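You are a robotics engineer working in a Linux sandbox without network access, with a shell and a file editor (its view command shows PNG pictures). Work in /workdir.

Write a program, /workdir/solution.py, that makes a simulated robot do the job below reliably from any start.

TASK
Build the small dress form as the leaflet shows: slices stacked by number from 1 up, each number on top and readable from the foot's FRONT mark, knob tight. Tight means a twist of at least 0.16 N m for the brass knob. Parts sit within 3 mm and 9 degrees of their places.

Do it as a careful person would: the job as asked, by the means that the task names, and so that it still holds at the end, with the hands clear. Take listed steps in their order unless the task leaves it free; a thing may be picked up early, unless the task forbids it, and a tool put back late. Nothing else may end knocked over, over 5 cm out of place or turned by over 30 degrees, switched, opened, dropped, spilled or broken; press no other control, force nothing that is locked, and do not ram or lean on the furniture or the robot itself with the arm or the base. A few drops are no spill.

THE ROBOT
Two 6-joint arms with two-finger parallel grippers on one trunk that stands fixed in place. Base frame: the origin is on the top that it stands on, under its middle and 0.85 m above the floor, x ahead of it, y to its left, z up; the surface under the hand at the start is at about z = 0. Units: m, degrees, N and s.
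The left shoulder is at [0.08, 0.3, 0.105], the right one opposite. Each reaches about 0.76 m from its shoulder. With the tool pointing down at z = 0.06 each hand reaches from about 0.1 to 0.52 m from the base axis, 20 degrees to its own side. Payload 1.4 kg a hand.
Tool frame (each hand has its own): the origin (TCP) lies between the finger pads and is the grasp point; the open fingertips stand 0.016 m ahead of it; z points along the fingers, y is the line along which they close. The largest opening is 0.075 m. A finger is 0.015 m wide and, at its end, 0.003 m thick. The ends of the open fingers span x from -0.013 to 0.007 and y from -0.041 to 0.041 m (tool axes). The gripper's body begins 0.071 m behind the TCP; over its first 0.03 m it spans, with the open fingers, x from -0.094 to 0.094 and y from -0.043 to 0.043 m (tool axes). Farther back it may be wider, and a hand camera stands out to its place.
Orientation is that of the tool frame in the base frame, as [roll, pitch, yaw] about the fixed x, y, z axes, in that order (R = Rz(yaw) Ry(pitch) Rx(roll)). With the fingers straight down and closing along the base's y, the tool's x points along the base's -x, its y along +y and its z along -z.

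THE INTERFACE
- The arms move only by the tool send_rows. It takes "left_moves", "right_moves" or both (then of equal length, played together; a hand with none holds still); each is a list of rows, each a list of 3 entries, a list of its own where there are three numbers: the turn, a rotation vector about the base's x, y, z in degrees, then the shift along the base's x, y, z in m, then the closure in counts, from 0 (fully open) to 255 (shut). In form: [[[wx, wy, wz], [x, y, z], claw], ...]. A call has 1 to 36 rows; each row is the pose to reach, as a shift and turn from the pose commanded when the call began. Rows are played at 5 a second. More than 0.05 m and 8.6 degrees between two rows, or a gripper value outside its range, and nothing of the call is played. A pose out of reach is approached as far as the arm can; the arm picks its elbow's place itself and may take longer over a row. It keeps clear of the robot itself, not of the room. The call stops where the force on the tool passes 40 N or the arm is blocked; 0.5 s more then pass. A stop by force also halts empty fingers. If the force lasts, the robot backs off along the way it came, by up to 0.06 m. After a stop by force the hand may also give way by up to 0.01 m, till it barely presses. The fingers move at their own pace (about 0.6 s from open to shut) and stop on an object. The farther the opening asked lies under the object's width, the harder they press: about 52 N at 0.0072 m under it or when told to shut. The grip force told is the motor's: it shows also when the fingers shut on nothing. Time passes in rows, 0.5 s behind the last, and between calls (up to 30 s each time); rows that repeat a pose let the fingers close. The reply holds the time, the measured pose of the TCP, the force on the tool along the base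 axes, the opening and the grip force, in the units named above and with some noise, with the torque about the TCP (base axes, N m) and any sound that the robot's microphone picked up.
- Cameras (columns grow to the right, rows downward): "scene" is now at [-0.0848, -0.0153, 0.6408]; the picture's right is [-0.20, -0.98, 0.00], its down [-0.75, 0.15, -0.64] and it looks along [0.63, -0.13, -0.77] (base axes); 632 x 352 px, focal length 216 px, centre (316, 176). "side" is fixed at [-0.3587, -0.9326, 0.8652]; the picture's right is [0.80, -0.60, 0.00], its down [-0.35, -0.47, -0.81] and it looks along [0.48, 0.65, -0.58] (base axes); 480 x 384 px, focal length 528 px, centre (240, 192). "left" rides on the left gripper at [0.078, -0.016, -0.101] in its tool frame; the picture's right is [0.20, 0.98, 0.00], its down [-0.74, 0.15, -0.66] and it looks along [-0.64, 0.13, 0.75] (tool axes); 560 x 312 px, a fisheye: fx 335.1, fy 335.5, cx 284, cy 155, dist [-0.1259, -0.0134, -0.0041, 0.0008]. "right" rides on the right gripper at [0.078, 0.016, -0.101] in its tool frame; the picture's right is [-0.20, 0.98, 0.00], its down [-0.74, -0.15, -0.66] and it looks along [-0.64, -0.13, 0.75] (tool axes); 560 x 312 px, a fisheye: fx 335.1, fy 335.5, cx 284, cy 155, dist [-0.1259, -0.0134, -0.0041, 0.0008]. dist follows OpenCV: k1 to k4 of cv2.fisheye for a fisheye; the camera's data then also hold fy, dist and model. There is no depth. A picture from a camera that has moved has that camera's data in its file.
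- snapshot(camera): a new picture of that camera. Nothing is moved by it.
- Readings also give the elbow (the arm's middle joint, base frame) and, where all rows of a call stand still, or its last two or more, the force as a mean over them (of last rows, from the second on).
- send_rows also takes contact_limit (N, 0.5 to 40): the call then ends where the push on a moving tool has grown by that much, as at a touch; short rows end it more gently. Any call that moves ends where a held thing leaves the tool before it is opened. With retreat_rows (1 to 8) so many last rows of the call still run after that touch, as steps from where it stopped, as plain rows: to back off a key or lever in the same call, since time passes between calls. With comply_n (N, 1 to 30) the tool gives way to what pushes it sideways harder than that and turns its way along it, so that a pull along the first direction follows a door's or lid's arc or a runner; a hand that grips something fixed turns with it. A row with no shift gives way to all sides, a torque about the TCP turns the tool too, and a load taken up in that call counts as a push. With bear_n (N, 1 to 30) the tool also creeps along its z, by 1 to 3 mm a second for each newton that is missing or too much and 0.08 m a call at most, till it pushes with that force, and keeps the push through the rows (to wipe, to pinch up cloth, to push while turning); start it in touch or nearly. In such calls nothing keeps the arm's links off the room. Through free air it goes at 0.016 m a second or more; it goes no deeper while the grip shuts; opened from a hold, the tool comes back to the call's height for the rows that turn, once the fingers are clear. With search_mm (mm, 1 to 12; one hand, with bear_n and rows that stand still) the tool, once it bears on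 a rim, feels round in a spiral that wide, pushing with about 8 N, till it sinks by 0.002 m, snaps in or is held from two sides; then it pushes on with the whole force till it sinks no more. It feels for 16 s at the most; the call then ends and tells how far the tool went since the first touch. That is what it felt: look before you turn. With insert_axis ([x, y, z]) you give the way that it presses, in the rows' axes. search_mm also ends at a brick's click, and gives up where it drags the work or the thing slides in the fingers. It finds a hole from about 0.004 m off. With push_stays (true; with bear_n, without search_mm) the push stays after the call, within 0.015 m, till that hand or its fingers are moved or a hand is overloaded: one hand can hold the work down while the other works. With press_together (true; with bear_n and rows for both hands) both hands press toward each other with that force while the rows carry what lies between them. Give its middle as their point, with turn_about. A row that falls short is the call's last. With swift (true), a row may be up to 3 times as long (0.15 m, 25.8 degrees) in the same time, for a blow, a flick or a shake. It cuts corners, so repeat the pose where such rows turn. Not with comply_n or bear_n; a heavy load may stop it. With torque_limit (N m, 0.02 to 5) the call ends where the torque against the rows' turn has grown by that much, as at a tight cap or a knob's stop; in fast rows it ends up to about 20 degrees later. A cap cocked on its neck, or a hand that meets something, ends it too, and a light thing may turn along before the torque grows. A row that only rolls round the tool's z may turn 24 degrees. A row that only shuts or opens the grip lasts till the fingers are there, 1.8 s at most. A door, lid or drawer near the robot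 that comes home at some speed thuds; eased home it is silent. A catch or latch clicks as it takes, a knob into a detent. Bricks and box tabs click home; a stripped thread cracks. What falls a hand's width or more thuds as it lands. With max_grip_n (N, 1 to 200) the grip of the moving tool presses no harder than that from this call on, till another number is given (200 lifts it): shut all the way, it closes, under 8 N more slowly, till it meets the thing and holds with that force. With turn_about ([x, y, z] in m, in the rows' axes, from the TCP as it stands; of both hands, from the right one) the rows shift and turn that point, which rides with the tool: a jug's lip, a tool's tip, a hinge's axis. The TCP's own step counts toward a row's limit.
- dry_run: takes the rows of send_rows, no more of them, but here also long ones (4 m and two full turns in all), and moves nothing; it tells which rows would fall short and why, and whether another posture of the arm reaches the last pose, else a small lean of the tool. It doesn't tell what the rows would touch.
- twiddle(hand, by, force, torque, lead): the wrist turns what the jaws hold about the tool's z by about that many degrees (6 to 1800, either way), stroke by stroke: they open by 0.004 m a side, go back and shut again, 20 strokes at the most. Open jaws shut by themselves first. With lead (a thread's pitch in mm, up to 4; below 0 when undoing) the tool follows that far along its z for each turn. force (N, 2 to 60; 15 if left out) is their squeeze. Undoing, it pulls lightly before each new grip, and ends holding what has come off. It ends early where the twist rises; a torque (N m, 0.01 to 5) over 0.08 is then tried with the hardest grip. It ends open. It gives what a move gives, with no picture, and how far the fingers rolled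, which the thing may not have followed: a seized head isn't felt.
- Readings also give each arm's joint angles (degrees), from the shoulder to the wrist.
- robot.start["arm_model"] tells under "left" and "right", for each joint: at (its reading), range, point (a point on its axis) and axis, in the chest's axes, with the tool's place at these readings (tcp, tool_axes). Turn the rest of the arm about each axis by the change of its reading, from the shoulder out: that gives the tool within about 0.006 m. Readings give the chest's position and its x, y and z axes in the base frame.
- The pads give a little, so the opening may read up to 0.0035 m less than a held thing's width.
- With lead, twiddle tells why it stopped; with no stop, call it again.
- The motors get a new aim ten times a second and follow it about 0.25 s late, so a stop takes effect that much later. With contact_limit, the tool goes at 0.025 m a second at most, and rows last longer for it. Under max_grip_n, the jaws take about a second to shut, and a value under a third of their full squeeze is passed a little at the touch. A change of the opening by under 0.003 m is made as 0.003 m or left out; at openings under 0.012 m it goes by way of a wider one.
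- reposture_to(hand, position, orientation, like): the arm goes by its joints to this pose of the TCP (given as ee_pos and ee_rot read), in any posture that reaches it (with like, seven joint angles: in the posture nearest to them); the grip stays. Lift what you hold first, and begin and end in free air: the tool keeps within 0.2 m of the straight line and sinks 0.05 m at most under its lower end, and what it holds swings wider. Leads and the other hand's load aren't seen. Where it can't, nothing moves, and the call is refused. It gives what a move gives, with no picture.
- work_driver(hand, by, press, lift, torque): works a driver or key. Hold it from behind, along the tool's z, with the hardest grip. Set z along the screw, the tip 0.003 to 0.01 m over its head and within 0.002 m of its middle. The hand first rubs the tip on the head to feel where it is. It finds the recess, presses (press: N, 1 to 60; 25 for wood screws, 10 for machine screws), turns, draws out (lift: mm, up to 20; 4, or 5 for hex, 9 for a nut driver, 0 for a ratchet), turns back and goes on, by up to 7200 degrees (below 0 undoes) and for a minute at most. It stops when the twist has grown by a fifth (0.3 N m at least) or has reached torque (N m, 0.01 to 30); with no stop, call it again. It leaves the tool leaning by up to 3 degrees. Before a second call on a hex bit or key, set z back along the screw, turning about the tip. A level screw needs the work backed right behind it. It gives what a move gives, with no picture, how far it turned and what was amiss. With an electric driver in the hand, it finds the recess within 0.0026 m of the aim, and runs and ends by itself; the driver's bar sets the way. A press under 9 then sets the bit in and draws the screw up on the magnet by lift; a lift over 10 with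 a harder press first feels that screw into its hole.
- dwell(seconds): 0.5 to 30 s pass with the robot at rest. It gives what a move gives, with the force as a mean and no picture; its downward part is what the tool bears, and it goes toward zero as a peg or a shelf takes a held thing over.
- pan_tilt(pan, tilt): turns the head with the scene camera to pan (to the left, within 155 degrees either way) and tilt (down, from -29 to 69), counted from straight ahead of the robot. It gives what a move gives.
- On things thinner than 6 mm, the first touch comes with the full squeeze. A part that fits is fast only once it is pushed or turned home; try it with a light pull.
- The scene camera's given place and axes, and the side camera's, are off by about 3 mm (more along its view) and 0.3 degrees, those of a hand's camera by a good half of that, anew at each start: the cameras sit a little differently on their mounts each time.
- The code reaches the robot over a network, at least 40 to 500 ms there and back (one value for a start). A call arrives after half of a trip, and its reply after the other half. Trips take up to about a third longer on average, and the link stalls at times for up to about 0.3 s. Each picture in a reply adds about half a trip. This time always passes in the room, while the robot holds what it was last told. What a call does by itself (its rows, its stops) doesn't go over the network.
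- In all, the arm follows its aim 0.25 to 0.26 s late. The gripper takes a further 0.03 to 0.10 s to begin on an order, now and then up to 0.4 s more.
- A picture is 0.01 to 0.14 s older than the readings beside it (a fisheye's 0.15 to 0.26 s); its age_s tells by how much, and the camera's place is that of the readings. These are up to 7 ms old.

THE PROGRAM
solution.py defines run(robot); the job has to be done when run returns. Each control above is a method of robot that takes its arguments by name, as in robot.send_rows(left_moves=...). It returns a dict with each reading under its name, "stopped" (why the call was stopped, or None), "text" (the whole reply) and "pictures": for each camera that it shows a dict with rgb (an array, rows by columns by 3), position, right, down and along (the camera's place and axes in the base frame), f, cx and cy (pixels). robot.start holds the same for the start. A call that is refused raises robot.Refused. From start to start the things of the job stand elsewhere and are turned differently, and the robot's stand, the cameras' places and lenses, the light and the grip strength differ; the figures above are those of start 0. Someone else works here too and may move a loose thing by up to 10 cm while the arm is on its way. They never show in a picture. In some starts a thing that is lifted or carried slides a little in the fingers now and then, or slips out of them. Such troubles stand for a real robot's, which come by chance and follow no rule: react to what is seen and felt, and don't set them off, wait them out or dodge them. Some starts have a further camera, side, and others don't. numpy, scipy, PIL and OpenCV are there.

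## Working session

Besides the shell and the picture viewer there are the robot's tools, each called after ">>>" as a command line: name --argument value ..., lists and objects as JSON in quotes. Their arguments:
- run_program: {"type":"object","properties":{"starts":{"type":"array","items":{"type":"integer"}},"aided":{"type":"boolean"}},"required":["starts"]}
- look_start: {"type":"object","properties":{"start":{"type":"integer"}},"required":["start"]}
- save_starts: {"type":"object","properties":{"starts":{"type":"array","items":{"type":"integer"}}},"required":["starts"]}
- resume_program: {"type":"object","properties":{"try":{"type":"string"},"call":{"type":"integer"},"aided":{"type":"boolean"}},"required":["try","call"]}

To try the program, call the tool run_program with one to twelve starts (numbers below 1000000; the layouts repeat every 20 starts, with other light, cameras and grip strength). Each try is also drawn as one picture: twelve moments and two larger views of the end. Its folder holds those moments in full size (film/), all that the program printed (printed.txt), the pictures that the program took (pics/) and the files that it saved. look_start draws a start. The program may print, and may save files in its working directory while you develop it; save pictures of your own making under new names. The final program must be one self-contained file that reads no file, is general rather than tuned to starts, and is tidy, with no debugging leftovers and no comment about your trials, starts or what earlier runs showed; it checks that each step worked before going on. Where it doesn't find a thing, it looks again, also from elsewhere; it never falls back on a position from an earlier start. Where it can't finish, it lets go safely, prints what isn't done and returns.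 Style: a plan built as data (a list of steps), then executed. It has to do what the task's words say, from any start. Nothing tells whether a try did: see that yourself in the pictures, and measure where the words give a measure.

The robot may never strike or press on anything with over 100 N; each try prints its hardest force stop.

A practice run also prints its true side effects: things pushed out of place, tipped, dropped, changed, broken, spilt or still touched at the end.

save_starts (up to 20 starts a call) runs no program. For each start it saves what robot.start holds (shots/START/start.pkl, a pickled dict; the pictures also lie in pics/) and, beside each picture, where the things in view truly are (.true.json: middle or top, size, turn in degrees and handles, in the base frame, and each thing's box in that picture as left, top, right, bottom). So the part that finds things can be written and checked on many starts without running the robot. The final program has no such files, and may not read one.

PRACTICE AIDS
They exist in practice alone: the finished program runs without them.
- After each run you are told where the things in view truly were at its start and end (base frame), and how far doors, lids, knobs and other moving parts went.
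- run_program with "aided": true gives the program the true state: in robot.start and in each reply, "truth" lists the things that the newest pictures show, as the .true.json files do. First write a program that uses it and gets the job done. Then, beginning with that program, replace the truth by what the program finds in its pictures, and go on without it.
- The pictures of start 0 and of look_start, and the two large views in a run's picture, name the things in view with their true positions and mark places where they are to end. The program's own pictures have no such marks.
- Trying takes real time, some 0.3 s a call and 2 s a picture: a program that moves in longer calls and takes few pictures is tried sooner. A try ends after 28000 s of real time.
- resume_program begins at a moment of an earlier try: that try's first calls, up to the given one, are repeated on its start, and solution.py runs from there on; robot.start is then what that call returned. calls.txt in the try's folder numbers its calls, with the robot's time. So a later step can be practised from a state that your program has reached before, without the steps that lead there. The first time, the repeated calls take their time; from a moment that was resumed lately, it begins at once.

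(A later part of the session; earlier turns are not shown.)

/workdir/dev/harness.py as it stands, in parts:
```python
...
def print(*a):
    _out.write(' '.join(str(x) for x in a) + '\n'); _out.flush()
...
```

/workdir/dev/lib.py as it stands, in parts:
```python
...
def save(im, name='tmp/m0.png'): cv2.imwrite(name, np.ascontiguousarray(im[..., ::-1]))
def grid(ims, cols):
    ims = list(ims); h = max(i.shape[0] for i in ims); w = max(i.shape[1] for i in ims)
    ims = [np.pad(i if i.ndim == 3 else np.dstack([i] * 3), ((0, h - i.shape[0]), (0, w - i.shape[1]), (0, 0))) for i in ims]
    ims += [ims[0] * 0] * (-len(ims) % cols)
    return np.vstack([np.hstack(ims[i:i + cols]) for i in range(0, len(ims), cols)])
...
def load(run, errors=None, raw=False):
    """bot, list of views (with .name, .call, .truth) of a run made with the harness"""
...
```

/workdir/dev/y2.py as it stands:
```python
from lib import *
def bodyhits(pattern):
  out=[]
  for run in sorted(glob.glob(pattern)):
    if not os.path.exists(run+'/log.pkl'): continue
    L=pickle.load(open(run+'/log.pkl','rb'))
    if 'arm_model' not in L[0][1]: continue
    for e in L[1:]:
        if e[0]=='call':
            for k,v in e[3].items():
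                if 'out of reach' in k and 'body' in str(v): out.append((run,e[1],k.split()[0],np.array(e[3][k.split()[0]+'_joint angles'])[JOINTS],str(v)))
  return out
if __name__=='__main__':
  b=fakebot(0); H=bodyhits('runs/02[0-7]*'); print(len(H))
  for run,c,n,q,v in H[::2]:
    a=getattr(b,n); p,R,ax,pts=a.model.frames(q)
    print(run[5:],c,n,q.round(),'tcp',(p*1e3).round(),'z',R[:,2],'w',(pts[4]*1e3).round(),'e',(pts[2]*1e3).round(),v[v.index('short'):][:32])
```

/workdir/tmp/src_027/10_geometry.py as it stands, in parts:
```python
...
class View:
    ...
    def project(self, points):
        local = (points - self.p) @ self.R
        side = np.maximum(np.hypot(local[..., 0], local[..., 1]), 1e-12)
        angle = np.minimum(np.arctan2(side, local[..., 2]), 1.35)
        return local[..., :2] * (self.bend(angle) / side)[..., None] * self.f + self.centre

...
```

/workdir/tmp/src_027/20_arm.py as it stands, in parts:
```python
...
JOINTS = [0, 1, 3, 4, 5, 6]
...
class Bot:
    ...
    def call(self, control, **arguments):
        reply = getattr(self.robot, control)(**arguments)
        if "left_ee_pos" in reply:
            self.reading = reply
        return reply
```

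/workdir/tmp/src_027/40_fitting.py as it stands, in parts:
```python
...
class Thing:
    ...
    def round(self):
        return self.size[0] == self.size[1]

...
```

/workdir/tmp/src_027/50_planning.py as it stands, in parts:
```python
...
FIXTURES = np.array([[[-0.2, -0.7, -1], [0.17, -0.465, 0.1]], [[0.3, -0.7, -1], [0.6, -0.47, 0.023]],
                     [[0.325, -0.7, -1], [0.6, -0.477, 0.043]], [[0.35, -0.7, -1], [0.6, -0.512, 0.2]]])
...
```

View /workdir/runs/027_start137/film.png

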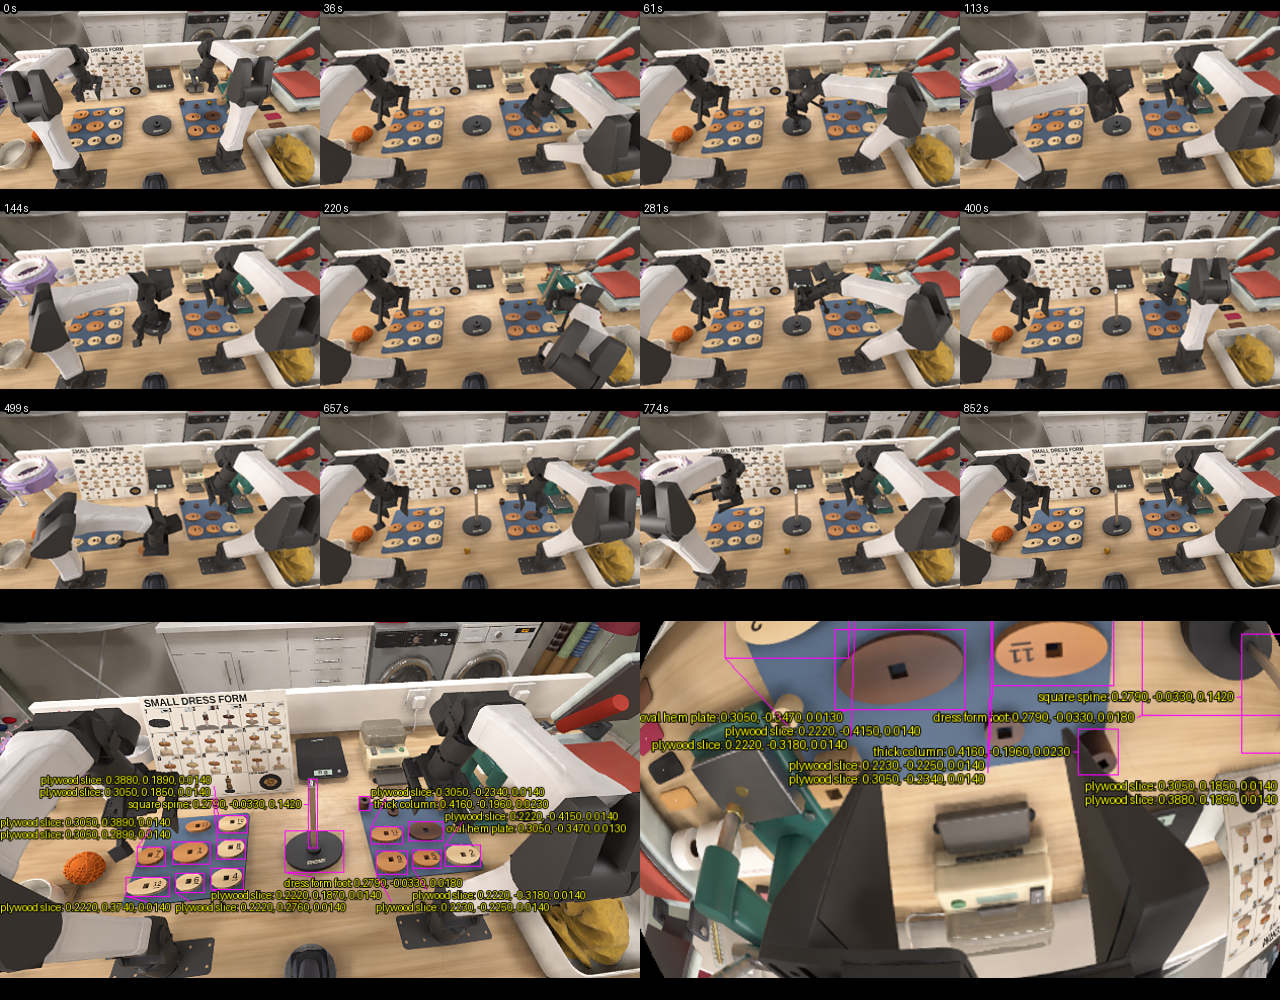

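```bash
cd /workdir; cat > dev/y3.py <<'EOF'
from y2 import *
Q=[]
for run in sorted(glob.glob('runs/02[57]*')):
    L=pickle.load(open(run+'/log.pkl','rb'))
    for e in L[1:]:
        if e[0]=='call' and 'left_joint angles' in e[3]:
            for n in ('left','right'): Q.append(np.r_[np.array(e[3][n+'_joint angles'])[JOINTS],'025' in run,n=='right'])
Q=np.array(Q); ok=Q[Q[:,6]==1]
print(np.percentile(ok[:,2],[90,99,99.9,100])); print(np.unique((ok[ok[:,2]>148]/[8,8,2,8,8,20,1,1]).round()*[8,8,2,8,8,20,1,1],axis=0)[::3])
EOF
python dev/y3.py | tail -40; sed -n '/STEP topple/,$p' runs/027_start137/out.txt | grep -v "lower\|trim\|checkpoint" | cut -c1-190 | sed -n 14,48p
```

```text
[129.7 152.1 154.2 154.8]
[[-48. -40. 148.  16.  56. -20.   1.   1.]
 [-40. -40. 150.  16.  56. -20.   1.   1.]
 [-40. -32. 150.  16.  56. -20.   1.   1.]
 [ 64. -16. 150. -16.  64. -20.   1.   1.]
 [ 64. -16. 152. -16.  72. -20.   1.   1.]
 [ 64. -16. 154. -16.  64. -20.   1.   1.]
 [ 64.  -8. 150. -16.  72. -20.   1.   1.]
 [ 64.  -8. 154. -16.  64. -20.   1.   1.]
 [ 72. -16. 150. -16.  72. -20.   1.   1.]
 [ 72. -16. 152. -16.  72.  -0.   1.   1.]
 [ 72. -16. 154. -16.  72. -20.   1.   1.]
 [ 72.  -8. 150. -16.  80.  -0.   1.   1.]]
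#212 at slice 3 [-0.39  0.3  -0.42]
#213 grip slice 3 0.053 [-2.41  1.66  6.01]
#214 shed [ 0.18 -0.16  0.07] 180.0 0.015123348678575753 -0.00018206089935675351
   !! note 215 right hand out of reach, approached as far as the arm can : row 27 (row 27: the arm would meet the robot's body; short by 0.01 m and 6.0 degrees)
TROUBLE #215 the right arm was stopped
   !! note 218 right hand out of reach, approached as far as the arm can : row 1 (row 1: the arm would meet the robot's body; short by 0.005 m and 3.0 degrees)
TROUBLE in recover #218 the right arm was stopped
   !! note 220 right hand out of reach, approached as far as the arm can : row 1 (row 1: the arm would meet the robot's body; short by 0.008 m and 5.0 degrees)
TROUBLE in recover #220 the right arm was stopped
   !! note 222 right hand out of reach, approached as far as the arm can : row 2 (row 2: the arm would meet the robot's body; short by 0.002 m and 4.0 degrees)
TROUBLE in recover #222 the right arm was stopped
STEP topple ('slice 3', -63.0) 554.5
   !! note 224 right hand out of reach, approached as far as the arm can : row 1 (row 1: the arm would meet the robot's body; short by 0.003 m and 5.0 degrees)
   !! note 224 heard : thud
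TROUBLE #224 the right arm was stopped
   !! note 227 right hand out of reach, approached as far as the arm can : row 1 (row 1: the arm would meet the robot's body; short by 0.013 m and 8.0 degrees)
TROUBLE in recover #227 the right arm was stopped
   !! note 229 right hand out of reach, approached as far as the arm can : row 1 (row 1: the arm would meet the robot's body; short by 0.002 m and 7.0 degrees)
TROUBLE in recover #229 the right arm was stopped
   !! stop 232 stopped in row 6 (right hand): the force on the tool passed its limit at 68 N (the readings are from after the stop); the commanded pose is now the measured one
   !! note 232 stops so far : 1, the hardest at 68 N
   !! note 232 stopped in row 6 (right hand) : the force on the tool passed its limit at 68 N (the readings are from after the stop); the commanded pose is now the measured one
TROUBLE in recover #232 the right arm was stopped
STEP topple ('slice 3', -63.0) 573.5
   !! note 233 stops so far : 1, the hardest at 68 N
   !! note 234 stops so far : 1, the hardest at 68 N
   !! note 235 stops so far : 1, the hardest at 68 N
   !! note 237 stops so far : 1, the hardest at 68 N
   !! note 239 stops so far : 1, the hardest at 68 N
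   !! note 241 stops so far : 1, the hardest at 68 N
   !! note 243 stops so far : 1, the hardest at 68 N
   !! note 245 stops so far : 1, the hardest at 68 N
#246 found {'cap': 0.96, 'hem': 0.83, 'neck': 0.61}
   !! note 247 stops so far : 1, the hardest at 68 N
   !! note 248 stops so far : 1, the hardest at 68 N
```

```bash
cd /workdir; f(){ sed -n "/^hard/,/STEP topple/p" runs/027_start$1/out.txt | grep -v "lower\|trim\|checkpoint" | cut -c1-230; }; f 131; echo; f 144; echo;  f 127; grep -m3 -A1 "lying\|found" runs/027_start127/out.txt | cut -c1-250
```

```text
hard [(np.float64(-0.0031438836759893167), 'neck')]
STEP lay_out ('neck',) 346.8
#153 carry knob right merit 8.0 heading 53 lean -0 roll 0 to yaw 15
#156 relook knob 0.91 [ 387.88 -356.49   30.85] 13.2 by [ 0.16 -0.06 -0.13]
#161 at knob [ 0.45  0.13 -0.73]
#162 grip knob 0.0288 [ 0.82  0.6  -0.75]
#170 put knob [0.44 0.04 1.84]
#174 relook knob 0.80 [150.19  29.7   26.37] 15.0 by [-0.25 -0.34  2.87]
#174 carry neck right merit -3.1 heading -110 lean 33 roll -0 to yaw -163
#178 relook neck 0.71 [ 353.31 -455.89   27.69] -2.0 by [ 1.17 -0.48 -0.15]
#181 at neck [ 4.14 -8.89 30.45]
TROUBLE #181 the fingers did not get around the neck
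STEP lay_out ('neck',) 448.4
#189 relook knob 0.80 [149.79  29.78  26.3 ] 15.0 by [-0.39  0.08 -0.07]
#189 carry neck right merit -3.8 heading -102 lean 33 roll -0 to yaw -163
#193 relook neck 0.84 [ 353.05 -456.23   27.15] -2.2 by [-0.27 -0.34 -0.54]
#196 at neck [ 4.3  -2.62 10.14]
TROUBLE #196 the fingers did not get around the neck
STEP lay_out ('neck',) 488.7
#204 relook knob 0.74 [150.02  29.83  26.52] 15.0 by [0.22 0.05 0.22]
#204 carry neck right merit -4.5 heading -92 lean 25 roll -0 to yaw -163
#207 relook neck 0.92 [ 353.22 -456.     27.57] 0.2 by [0.17 0.23 0.42]
#210 at neck [ 7.4  -7.94 36.97]
TROUBLE #210 the fingers did not get around the neck
GAVE UP
STEP topple ('slice 5', -63.0) 526.4

hard [(np.float64(-0.00458020295841253), 'neck')]
STEP lay_out ('neck',) 379.6
#149 carry knob right merit 8.0 heading 91 lean 0 roll 0 to yaw 0
#152 relook knob 0.78 [ 388.9  -357.43   32.3 ] -8.5 by [-0.51 -0.62  0.91]
#157 at knob [ 0.79  0.36 -0.27]
#158 grip knob 0.029 [ 0.6   1.02 -0.26]
#165 put knob [0.02 0.08 0.52]
#169 relook knob 0.83 [149.82  28.84  23.95] 0.0 by [-0.21 -1.24  0.45]
#169 carry neck right merit -4.6 heading -115 lean 42 roll 0 to yaw -164
#173 relook neck 0.81 [ 348.02 -456.32   27.64] -17.9 by [-0.82 -0.17 -0.13]
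#177 at neck [-1.02 -0.28  0.52]
#178 grip neck 0.0244 [ 3.86 -2.21 10.25]
#185 put neck [ 0.74 -0.25 -0.38]
#189 relook neck 0.93 [150.39  25.72  42.22] -162.1 by [-0.17 -2.87 -1.73]
STEP clear ('neck',) 516.3
#190 carry neck left merit 6.7 heading -82 lean 33 roll -0 to yaw -90
#193 relook neck 0.94 [152.98  27.06  40.97] -70.4 by [ 2.59  1.34 -1.25]
#196 at neck [-0.21 -0.72  0.71]
#197 grip neck 0.0246 [-2.07  0.02  3.69]
#205 put neck [ 0.53 -1.15  1.81]
STEP topple ('slice 10', -63.0) 580.3

hard [(np.float64(-0.008786435789736835), 'column')]
STEP lay_out ('column',) 311.2
#158 stand up column 0.004232751870520628 62.0
#161 relook column 0.53 [ 486.07 -260.43   55.62] -97.5 by [-4.97  1.44  0.88]
#174 lying [('0.51', array([ 555.6 , -159.56,   16.11])), ('0.46', array([ 554.16, -157.6 ,   10.92])), ('0.45', array([ 523.81, -369.91,    4.75])), ('0.43', array([ 500.68, -276.32,    7.34]))]
#174 found {'cap': 0.58, 'knob': 0.56}
#188 lying [('0.54', array([ 311.15, -248.14,   18.61])), ('0.52', array([ 492.39, -287.34,   24.48])), ('0.49', array([ 497.54, -345.29,   16.27])), ('0.49', array([ 492.31, -286.77,   24.34]))]
#188 found {'cap': 0.96, 'neck': 0.71, 'column': 0.64, 'knob': 0.55, 'hem': 0.53}
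#188 carry knob right merit 8.0 heading 102 lean 0 roll 0 to yaw 0
#191 relook knob 0.80 [ 402.1  -376.36   32.76] 12.1 by [0.72 0.23 0.22]
#194 at knob [ 0.06 -0.49  1.2 ]
TROUBLE #195 the fingers missed the knob
STEP lay_out ('column',) 409.0
#200 carry knob right merit 8.0 heading 102 lean 0 roll 0 to yaw 0
#203 relook knob 0.11 [ 400.81 -381.41   32.43] 12.1 by [-1.29 -5.05 -0.34]
#217 lying [('0.57', array([ 313.12, -248.48,   16.69])), ('0.55', array([ 312.53, -250.61,   13.26])), ('0.54', array([ 502.47, -363.69,   39.04])), ('0.52', array([ 297.49, -259.96,    6.56]))]
#217 found {'hem': 0.8, 'column': 0.76, 'neck': 0.69, 'knob': 0.66, 'cap': 0.66}
#217 carry knob right merit 8.0 heading 6 lean -0 roll 0 to yaw 45
#220 relook knob 0.88 [ 376.09 -302.12   33.03] -3.7 by [ 1.41  0.67 -2.94]
#224 at knob [-0.05  1.01  0.32]
#225 grip knob 0.0284 [-0.08 -0.65  0.32]
#233 put knob [-0.91 -0.69  0.21]
#237 relook knob 0.80 [148.52  28.47  22.31] 45.0 by [-0.58 -0.84 -1.19]
#237 carry column right merit -1.6 heading -65 lean 30 roll -1 to yaw -162
#240 relook column 0.97 [ 447.54 -448.77   34.05] 26.1 by [ 2.41 -1.94 -0.83]
#245 at column [1.12 1.   5.52]
TROUBLE #245 the fingers did not get around the column
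STEP lay_out ('column',) 541.0
#253 relook knob 0.80 [148.74  29.55  21.43] 45.0 by [ 0.23  1.08 -0.88]
#253 carry column right merit -3.9 heading -77 lean 35 roll -1 to yaw -162
#256 relook column 0.96 [ 448.17 -448.96   35.26] 21.8 by [ 0.63 -0.19  1.21]
#261 at column [ 3.25 -1.96  1.11]
TROUBLE #262 the fingers missed the column
GAVE UP
STEP topple ('slice 6', -63.0) 589.9
#58 found {'slice 2': 0.97, 'hem': 0.97, 'slice 5': 0.96, 'cap': 0.91, 'slice 11': 0.9, 'slice 9': 0.89, 'neck': 0.88, 'foot': 0.85, 'knob': 0.77}
#58 survey right [-0.01  0.13 -0.88  5.07 -1.11  0.45 -1.23 -0.25  1.44  0.23 -0.18  0.01 19.76 -3.18 -8.94  0.1  -1.09] shift [-0.   -0.    1.67] foot [272.38 -23.47  34.33] -88.63950422223064 0.8491379310344828
--
#116 found {'slice 12': 0.98, 'slice 4': 0.98, 'slice 6': 0.98, 'slice 8': 0.98, 'slice 13': 0.98, 'slice 7': 0.97, 'slice 1': 0.97, 'slice 3': 0.96, 'slice 10': 0.95, 'foot': 0.87, 'cap': 0.61, 'knob': 0.57, 'slice 2': 0.53, 'neck': 0.51}
#116 survey left [-0.01 -0.21 -0.72  1.7  -0.55  2.46  0.12  2.13 -0.42  0.19 -0.02 -0.11  5.76  2.39 -6.96  0.1  -1.09] shift [-0.44 -1.06  1.6 ] foot [272.82 -22.41  34.4 ] -88.56801611532178 0.8695652173913043
--
#158 lying [('0.74', array([ 490.89, -276.87,   54.91])), ('0.74', array([ 491.65, -276.53,   53.71])), ('0.60', array([ 466.86, -261.91,   20.09])), ('0.51', array([ 467.62, -254.02,   20.84]))]
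#158 found {'neck': 0.82, 'hem': 0.82, 'cap': 0.75, 'column': 0.74, 'knob': 0.61}
```

```bash
cd /workdir; cat dev/w3.py; cat dev/u4.py
```

```text
# full pictures with fits: run call...
from lib import *
run=sys.argv[1]; b,V=load('runs/'+run); F=fits('runs/'+run); ims=[]
for c in map(int,sys.argv[2:]):
    v=[v for v in V if v.call<=c][-1]; im=np.ascontiguousarray(draw(v,[t for t in F if t.call==c],1,False)); cv2.putText(im,'%s #%d'%(v.name,v.call),(4,14),0,.5,(255,0,0)); ims.append(im)
save(grid(ims,3))
# truth of chosen things per call: run first last index...
from lib import *
run,a,b=sys.argv[1],int(sys.argv[2]),int(sys.argv[3]); idx=[int(x) for x in sys.argv[4:]]
for e in pickle.load(open('runs/%s/log.pkl'%run,'rb')):
    if e[0]=='call' and a<=e[1]<=b:
        r=e[3]; print(e[1],e[2][:4],r.get('time'),'L',np.round(np.array(r.get('left_ee_pos',[0]))*1e3).astype(int),'R',np.round(np.array(r.get('right_ee_pos',[0]))*1e3).astype(int),'w',r.get('left_gripper_width'),r.get('right_gripper_width'),[(np.round(np.array(r['truth'][i]['centre'])*1e3).astype(int).tolist(),r['truth'][i]['yaw'],r['truth'][i]['tilt']) for i in idx if 'truth' in r and len(r['truth'])>i], r.get('heard',''))
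```

```bash
cd /workdir; python dev/u4.py 027_start127 238 263 2 | cut -c1-170; python dev/w3.py 027_start127 161 240 256; cp tmp/m0.png tmp/m1.png; python dev/w3.py 027_start131 178 193 207; python - <<'EOF'
import cv2,numpy as np
cv2.imwrite('/workdir/tmp/m0.png',np.vstack([cv2.imread('/workdir/tmp/m1.png'),cv2.imread('/workdir/tmp/m0.png')]))
EOF
```

```text
238 send 506.1 L [270 302 168] R [134  33 100] w 0.0751 0.0745 [([438, -447, 20], 25.0, 26)] 
239 send 514.1 L [270 302 168] R [ 426 -398  161] w 0.0751 0.0745 [([438, -447, 20], 25.0, 26)] 
240 snap None L [0] R [0] w None None [([438, -447, 20], 25.0, 26)] 
241 send 515.6 L [270 302 168] R [ 426 -398  162] w 0.0751 0.0565 [([438, -447, 20], 25.0, 26)] 
242 send 517.3 L [270 302 168] R [ 436 -449   97] w 0.0751 0.0565 [([438, -447, 20], 25.0, 26)] 
243 send 523.5 L [270 302 168] R [ 438 -451   52] w 0.0751 0.0565 [([438, -447, 20], 25.0, 25)] 
244 send 527.9 L [270 302 168] R [ 438 -451   52] w 0.0751 0.0565 [([438, -447, 20], 25.0, 25)] 
245 send 532.3 L [270 302 168] R [ 438 -451   51] w 0.0751 0.0565 [([438, -447, 20], 25.0, 25)] 
246 snap None L [0] R [0] w None None [([438, -447, 20], 25.0, 25)] 
247 send 533.5 L [270 302 168] R [ 438 -451   51] w 0.0751 0.0565 [([438, -447, 20], 25.0, 25)] 
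248 send 534.9 L [270 302 168] R [ 445 -448   52] w 0.0751 0.0724 [([438, -447, 20], 24.0, 25)] 
249 send 536.9 L [270 302 168] R [ 445 -445   86] w 0.0751 0.0725 [([438, -447, 20], 24.0, 25)] 
250 send 541.0 L [270 302 168] R [ 275 -300  175] w 0.0751 0.0725 [([438, -447, 20], 24.0, 25)] 
251 send 542.2 L [270 302 168] R [ 274 -299  175] w 0.0751 0.0725 [([438, -447, 20], 24.0, 25)] 
252 send 549.3 L [270 302 168] R [132  35 105] w 0.0751 0.0725 [([438, -447, 20], 24.0, 25)] 
253 snap None L [0] R [0] w None None [([438, -447, 20], 24.0, 25)] 
254 send 551.5 L [270 302 168] R [132  35 105] w 0.0751 0.0725 [([438, -447, 20], 24.0, 25)] 
255 send 561.0 L [270 302 168] R [ 419 -418  101] w 0.0751 0.0725 [([438, -447, 20], 24.0, 25)] 
256 snap None L [0] R [0] w None None [([438, -447, 20], 24.0, 25)] 
257 send 562.4 L [270 302 168] R [ 419 -418  101] w 0.0751 0.0565 [([438, -447, 20], 24.0, 25)] 
258 send 564.2 L [270 301 168] R [ 439 -449  103] w 0.0751 0.0565 [([438, -447, 20], 24.0, 25)] 
259 send 570.4 L [270 301 168] R [ 440 -451   58] w 0.0751 0.0565 [([438, -447, 20], 24.0, 25)] 
260 send 574.8 L [270 301 168] R [ 442 -451   54] w 0.0751 0.0565 [([438, -447, 20], 24.0, 25)] 
261 send 579.1 L [270 301 168] R [ 442 -451   52] w 0.0751 0.0565 [([438, -447, 20], 24.0, 25)] 
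262 send 580.9 L [270 301 168] R [ 444 -452   56] w 0.0751 0.0 [([541, -393, 16], -155.0, 90)] 
263 snap None L [0] R [0] w None None [([541, -393, 16], -155.0, 90)] 
```

View /workdir/tmp/m0.png

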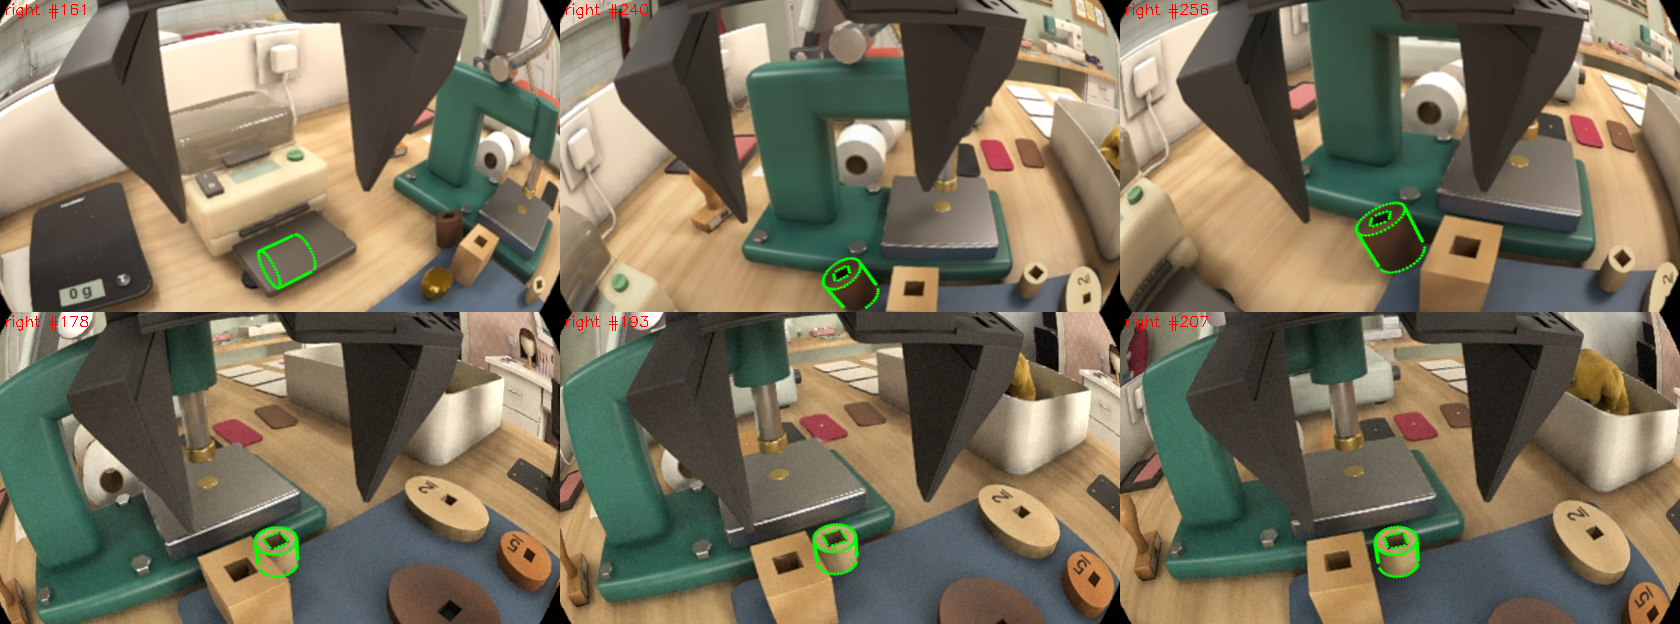

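```bash
cd /workdir; python - <<'EOF'
import json,glob,collections
C=collections.Counter()
for f in glob.glob('shots/*/pics/*.true.json'):
    d=json.load(open(f)); d=d if isinstance(d,list) else d.get('things',d)
    for t in d: C[t['name']]+=1
print(C)
EOF
ls shots | tr '\n' ' '; grep -h "side effects" -r runs/*/printed.txt 2>/dev/null | sort | uniq -c | head; python dev/u4.py 027_start131 178 212 1 3 | cut -c1-170 | grep send | awk '{print}' | head -30
```

```text
Counter({'plywood slice': 960, 'dress form foot': 80, 'square spine': 80, 'thick column': 80, 'oval hem plate': 80})
0 1 10 11 12 13 14 15 16 17 18 19 2 3 4 5 6 7 8 9 179 send 430.7 L [269 300 166] R [ 370 -419   98] w 0.075 0.0446 [([272, -27, 142], 0.0, 0), ([305, -347, 13], -90.0, 0)] 
180 send 432.2 L [269 300 166] R [ 357 -456   94] w 0.075 0.0446 [([272, -27, 142], 0.0, 0), ([305, -347, 13], -90.0, 0)] 
181 send 438.4 L [269 300 166] R [ 359 -465   72] w 0.075 0.044 [([272, -27, 142], 0.0, 0), ([305, -347, 13], -90.0, 0)] 
183 send 440.0 L [269 300 166] R [ 359 -465   72] w 0.075 0.044 [([272, -27, 142], 0.0, 0), ([305, -347, 13], -90.0, 0)] 
184 send 441.5 L [269 300 166] R [ 350 -461   72] w 0.075 0.0589 [([272, -27, 142], 0.0, 0), ([305, -347, 13], -90.0, 0)] 
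185 send 443.5 L [269 300 166] R [ 358 -455   98] w 0.075 0.0601 [([272, -27, 142], 0.0, 0), ([305, -347, 13], -90.0, 0)] 
186 send 448.4 L [269 300 166] R [ 271 -301  174] w 0.075 0.0601 [([272, -27, 142], 0.0, 0), ([305, -347, 13], -90.0, 0)] 
187 send 449.9 L [269 300 166] R [ 270 -301  174] w 0.075 0.075 [([272, -27, 142], 0.0, 0), ([305, -347, 13], -90.0, 0)] 
188 send 457.2 L [269 300 166] R [138  23 111] w 0.075 0.075 [([272, -27, 142], 0.0, 0), ([305, -347, 13], -90.0, 0)] 
190 send 459.6 L [269 300 166] R [138  23 111] w 0.075 0.075 [([272, -27, 142], 0.0, 0), ([305, -347, 13], -90.0, 0)] 
191 send 465.1 L [269 300 166] R [207 -99 178] w 0.075 0.075 [([272, -27, 142], 0.0, 0), ([305, -347, 13], -90.0, 0)] 
192 send 469.6 L [269 300 166] R [ 364 -417   96] w 0.075 0.075 [([272, -27, 142], 0.0, 0), ([305, -347, 13], -90.0, 0)] 
194 send 471.3 L [269 300 166] R [ 364 -417   96] w 0.075 0.044 [([272, -27, 142], 0.0, 0), ([305, -347, 13], -90.0, 0)] 
195 send 472.8 L [269 300 166] R [ 355 -455   84] w 0.075 0.044 [([272, -27, 142], 0.0, 0), ([305, -347, 13], -90.0, 0)] 
196 send 479.1 L [269 300 166] R [ 358 -459   43] w 0.075 0.044 [([272, -27, 142], 0.0, 0), ([305, -347, 13], -90.0, 0)] 
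198 send 480.7 L [269 300 166] R [ 358 -459   43] w 0.075 0.044 [([272, -27, 142], 0.0, 0), ([305, -347, 13], -90.0, 0)] 
199 send 482.2 L [269 300 166] R [ 352 -458   43] w 0.075 0.0598 [([272, -27, 142], 0.0, 0), ([305, -347, 13], -90.0, 0)] 
200 send 484.2 L [269 300 166] R [ 354 -456   83] w 0.075 0.0601 [([272, -27, 142], 0.0, 0), ([305, -347, 13], -90.0, 0)] 
201 send 488.7 L [269 300 166] R [ 272 -301  174] w 0.075 0.0601 [([272, -27, 142], 0.0, 0), ([305, -347, 13], -90.0, 0)] 
202 send 490.2 L [269 300 166] R [ 272 -301  174] w 0.075 0.075 [([272, -27, 142], 0.0, 0), ([305, -347, 13], -90.0, 0)] 
203 send 496.6 L [269 300 166] R [137  23 110] w 0.075 0.075 [([272, -27, 142], 0.0, 0), ([305, -347, 13], -90.0, 0)] 
205 send 498.9 L [268 300 166] R [137  23 110] w 0.075 0.075 [([272, -27, 142], 0.0, 0), ([305, -347, 13], -90.0, 0)] 
206 send 508.1 L [268 300 166] R [ 357 -417   98] w 0.075 0.075 [([272, -27, 142], 0.0, 0), ([305, -347, 13], -90.0, 0)] 
208 send 509.9 L [268 300 166] R [ 356 -417   98] w 0.075 0.044 [([272, -27, 142], 0.0, 0), ([305, -347, 13], -90.0, 0)] 
209 send 511.4 L [268 300 166] R [ 354 -458   96] w 0.075 0.044 [([272, -27, 142], 0.0, 0), ([305, -347, 13], -90.0, 0)] 
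210 send 517.7 L [268 300 166] R [ 360 -466   81] w 0.075 0.0434 [([272, -27, 142], 0.0, 0), ([305, -347, 13], -90.0, 0)] 
212 send 519.2 L [268 300 166] R [ 360 -466   81] w 0.075 0.0434 [([272, -27, 142], 0.0, 0), ([305, -347, 13], -90.0, 0)] 
```

```bash
cd /workdir; cat > dev/y4.py <<'EOF'
# overlay fixture boxes and block on pictures: run call...
from lib import *
run=sys.argv[1]; b,V=load('runs/'+run); ims=[]
def box(im,v,lo,hi,s,col):
    import itertools
    C=np.array(list(itertools.product(*zip(lo,hi))))
    for i,a in enumerate(C):
        for c in C[i+1:]:
            if (a!=c).sum()==1:
                P=np.linspace(a,c,30); P=P[(P-v.p)@v.R[:,2]>.02]
                if len(P)>1: cv2.polylines(im,[(((v.project(P)+.5)*s-.5)*8).round().astype(np.int32)],False,col,1,cv2.LINE_AA,3)
for c in map(int,sys.argv[2:]):
    v=[v for v in V if v.call<=c][-1]; s=1.7; im=cv2.resize(v.rgb,None,fx=s,fy=s,interpolation=cv2.INTER_CUBIC)
    for lo,hi in FIXTURES[1:]: box(im,v,np.maximum(lo,[0,-.6,0]),np.minimum(hi,[.52,1,1]),s,(255,0,0))
    box(im,v,[.372,-.445,.008],[.408,-.409,.048],s,(0,255,255))
    ims.append(np.ascontiguousarray(im[::-1,::-1]))
save(grid(ims,2))
EOF
python dev/y4.py 027_start131 178 207; cp tmp/m0.png tmp/m1.png;  python dev/y4.py 027_start127 161 240; python - <<'EOF'
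import cv2,numpy as np
cv2.imwrite('/workdir/tmp/m0.png',np.vstack([cv2.imread('/workdir/tmp/m1.png'),cv2.imread('/workdir/tmp/m0.png')]))
EOF
```

```text
(no output)
```

View /workdir/tmp/m0.png

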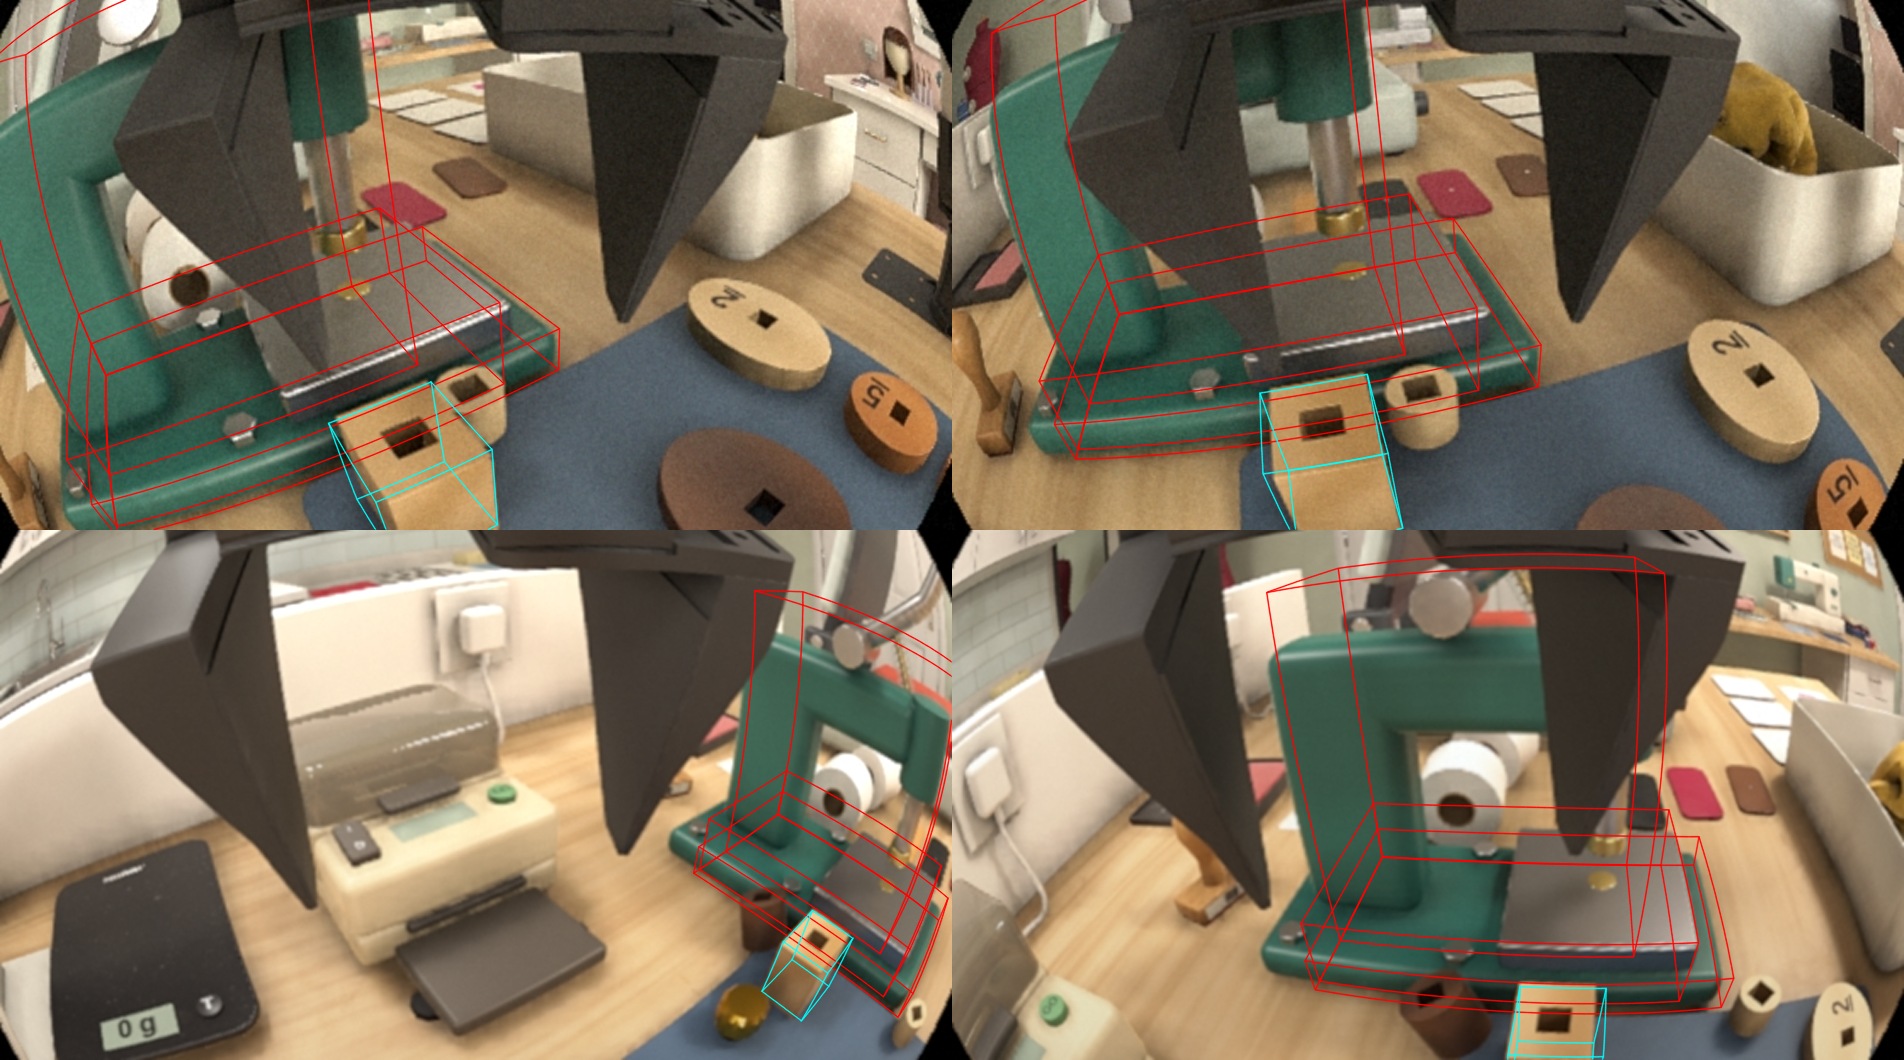

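```bash
cd /workdir; f(){ sed -n "/STEP topple ('knob'/,\$p" runs/027_start$1/out.txt | grep -v "lower\|trim\|checkpoint\| at \|grip\|put " | cut -c1-200 | sed 's/array//g' | tail -n +5; }; f 135 | head -40; echo; f 149; grep -h "relook slice\|truth" runs/027_start{136,149,135}/out.txt | tail -22 | cut -c1-120
```

```text
#488 lying [('0.68', ([482.97, 187.15,  17.11])), ('0.63', ([478.48, 188.72,  18.71])), ('0.52', ([396.65, 166.59,   4.79])), ('0.52', ([482.39, 180.48,  25.07]))]
#488 found {'slice 3': 1.0, 'slice 8': 0.85, 'knob': 0.68}
#488 searched knob [482.97 187.15  17.11] tilt 90
#489 stand up knob 0.0006098709703826937 -75.0
#492 relook knob 0.26 [487.79 197.99  18.39] 109.3 by [ 5.94 -0.86  1.3 ]
#505 lying [('0.57', ([368.96,  89.03,  15.19])), ('0.55', ([367.03,  93.66,  16.82])), ('0.52', ([512.58, 207.  ,  23.26])), ('0.52', ([368.43,  93.61,  14.02]))]
#505 found {'slice 10': 0.83, 'slice 13': 0.8, 'knob': 0.72}
#505 searched knob [371.72  86.24  13.35] tilt 0
#506 carry knob left merit 8.0 heading -87 lean -0 roll -0 to yaw 0
#509 relook knob 0.57 [372.33  83.99  23.76] 2.9 by [ 0.61 -2.25 -1.34]
#527 relook knob 0.43 [150.73  35.32  19.61] -0.0 by [-0.22  5.48 -3.89]
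#542 lying [('0.77', ([148.93,  32.84,  16.13])), ('0.55', ([148.85,  32.59,  16.35])), ('0.48', ([220.46, -26.59,  17.28])), ('0.46', ([148.07,  33.24,  18.51]))]
#542 found {'knob': 0.77}
#542 searched knob [148.93  32.84  16.13] tilt 90
#543 stand up knob 0.0044757624300010195 88.0
#546 relook knob 0.83 [149.89  20.8   17.92] -60.2 by [ 0.59 -0.29  1.8 ]
#552 shed [0.36 0.07 0.05] 345.0 0.04 0.0352414077740526
#571 lying [('0.83', ([368.96,  91.71,  14.21])), ('0.81', ([368.97,  91.69,  14.16])), ('0.60', ([227.47, -48.9 ,  25.54])), ('0.58', ([226.84, -43.56,  18.95]))]
#571 found {'slice 10': 0.93, 'slice 8': 0.92, 'knob': 0.83}
#571 searched knob [368.96  91.71  14.21] tilt 86
#572 stand up knob 0.005475836494802185 62.0
#575 relook knob 0.89 [370.28 101.85  17.79] 57.3 by [-0.95 -1.36  2.83]
#581 shed [0.36 0.07 0.05] 345.0 0.04 0.0352414077740526
#599 lying [('0.60', ([250.91, -51.42,  40.07])), ('0.59', ([251.02, -58.53,  15.53])), ('0.55', ([485.33, 156.25,  12.24])), ('0.52', ([250.61, -59.99,  13.11]))]
#599 found {'slice 8': 0.99, 'slice 10': 0.95, 'slice 5': 0.63, 'knob': 0.53}
#599 searched knob [313.32  74.99   9.46] tilt 0
#600 carry knob left merit 8.0 heading 10 lean -0 roll -0 to yaw 180
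#603 relook knob 0.58 [314.88  76.12  17.24] 0.0 by [ 1.56  1.13 -3.96]
#622 relook knob 0.52 [152.8   35.04  14.17] -180.0 by [ 2.46  4.84 -3.72]
#636 lying [('0.60', ([289.36, 133.3 ,   2.32])), ('0.53', ([260.99, 139.57,  36.91])), ('0.53', ([261. , 139.5,  36.9])), ('0.49', ([152.45,  28.98,  10.74]))]
#636 found {'knob': 0.59}
#636 searched knob [152.14  30.2    8.99] tilt 0
#640 relook knob 0.49 [152.29  33.2   17.15] 0.5 by [ 0.15  3.   -3.59]
#655 lying [('0.55', ([231.65, 160.7 ,   9.73])), ('0.52', ([236.23, 157.78,   4.44])), ('0.52', ([232.14, 161.44,  11.36])), ('0.48', ([152.72,  31.59,  12.92]))]
#655 found {}
#669 lying [('0.53', ([151.57,  30.31,  11.78])), ('0.52', ([152.17,  30.53,  12.04])), ('0.51', ([152.57,  30.24,  11.6 ])), ('0.47', ([151.82,  31.49,  11.88]))]
#669 found {'knob': 0.53}
#669 searched knob [152.24  30.96   9.84] tilt 0
#673 relook knob 0.54 [152.88  33.25  16.44] -6.4 by [ 0.64  2.29 -5.15]
#687 lying [('0.56', ([228.44, 160.54,   7.46])), ('0.52', ([190.  , 154.09,  19.82])), ('0.52', ([152.02,  28.77,   7.29])), ('0.50', ([152.61,  30.62,  11.01]))]

#472 lying [('0.61', ([515.56, 101.81,  -3.13])), ('0.53', ([532.85,  94.88,  18.84])), ('0.53', ([532.21,  94.99,  19.12])), ('0.48', ([535.86,  93.58,  15.99]))]
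#472 found {'slice 10': 0.85, 'slice 8': 0.73, 'slice 3': 0.61}
#486 lying [('0.69', ([396.47, 154.82,   7.55])), ('0.56', ([396.84, 156.47,   6.52])), ('0.54', ([390.7 , 157.33,   9.45])), ('0.52', ([312.14, -99.49,  32.13]))]
#486 found {'knob': 0.69}
#486 searched knob [396.47 154.82   7.55] tilt 97
#487 stand up knob -0.004694869087317917 88.0
#490 relook knob 0.48 [391.19 139.92   3.29] 102.7 by [-5.31 -3.24 -2.8 ]
#503 lying [('0.71', ([388.71,  93.64,  15.61])), ('0.52', ([508.83, 208.92,  18.14])), ('0.52', ([499.98,  69.61,  18.2 ])), ('0.52', ([515.82, 209.47,  16.25]))]
#503 found {'slice 13': 0.96, 'slice 8': 0.94, 'slice 10': 0.86, 'knob': 0.71}
#503 searched knob [388.71  93.64  15.61] tilt 90
#504 stand up knob 0.0044475361164413516 88.0
#507 relook knob 0.80 [392.47  83.15  16.89] -65.0 by [1.17 0.97 1.19]
   !! stop 513 stopped in row 5 (left hand): the held thing left the tool; the commanded pose is now the measured one
   !! note 513 stopped in row 5 (left hand) : the held thing left the tool; the commanded pose is now the measured one
TROUBLE #513 the left arm was stopped
GAVE UP
DONE 1423.9
#340 relook slice 4 0.86 [398.7   16.88  12.7 ] -76.9 by [-0.38 -1.85 -1.04]
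#356 relook slice 4 0.86 [149.11  29.07  34.61] -89.6 by [-0.72  1.56 -0.39]
#387 relook slice 4 0.97 [396.02  16.8   11.96] -76.7 by [ 0.75 -2.19 -1.7 ]
#403 relook slice 4 1.00 [148.    29.41  34.48] -88.7 by [-0.68  2.59 -0.74]
#419 relook slice 4 0.91 [148.25  29.77  34.05] -89.0 by [-0.47 -0.82 -0.43]
#181 relook slice 7 1.00 [302.03 386.87  21.7 ] -89.3 by [0.48 0.25 0.36]
#198 relook slice 7 1.00 [149.24  31.1   35.08] -89.9 by [-0.94 -1.87 -0.42]
#228 relook slice 7 1.00 [187.25 -99.27  11.06] 103.7 by [ 0.04 -0.42  0.08]
#246 relook slice 7 0.93 [151.73  30.85  34.53] -29.6 by [ 2.46  1.03 -1.25]
#264 relook slice 7 0.99 [147.25  30.6   34.84] -89.9 by [-1.44 -0.28 -0.93]
#293 relook slice 7 1.00 [184.55 -96.57  11.45] 104.6 by [0.21 0.86 0.68]
#309 relook slice 7 0.96 [149.64  33.57  34.74] -30.5 by [ 0.73  1.78 -0.06]
#326 relook slice 7 0.94 [147.56  30.78  35.07] -89.2 by [-1.81 -1.48  0.27]
#343 relook slice 7 0.91 [148.63  33.74  34.55] -90.1 by [-0.56  1.22 -0.52]
#178 relook slice 12 1.00 [221.11 373.53  20.95] -89.8 by [ 0.26  0.1  -0.64]
#194 relook slice 12 0.98 [150.56  27.71  34.97] -91.4 by [-0.13 -1.58 -0.69]
#226 relook slice 12 1.00 [396.51 -14.19  10.8 ] 109.6 by [ 0.33 -1.53 -1.08]
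#241 relook slice 12 0.93 [151.24  25.13  34.26] -91.9 by [ 0.35 -1.73 -1.93]
#272 relook slice 12 0.98 [397.26 -13.49  11.49] 92.7 by [ 0.75  1.01 -0.5 ]
#289 relook slice 12 0.95 [150.94  31.76  34.57] -32.0 by [ 1.36  3.52 -1.54]
#305 relook slice 12 0.96 [150.33  26.51  34.92] -91.0 by [ 0.64 -0.98 -1.19]
#322 relook slice 12 0.97 [151.95  27.12  34.44] -91.7 by [ 1.27 -0.17 -0.48]
```

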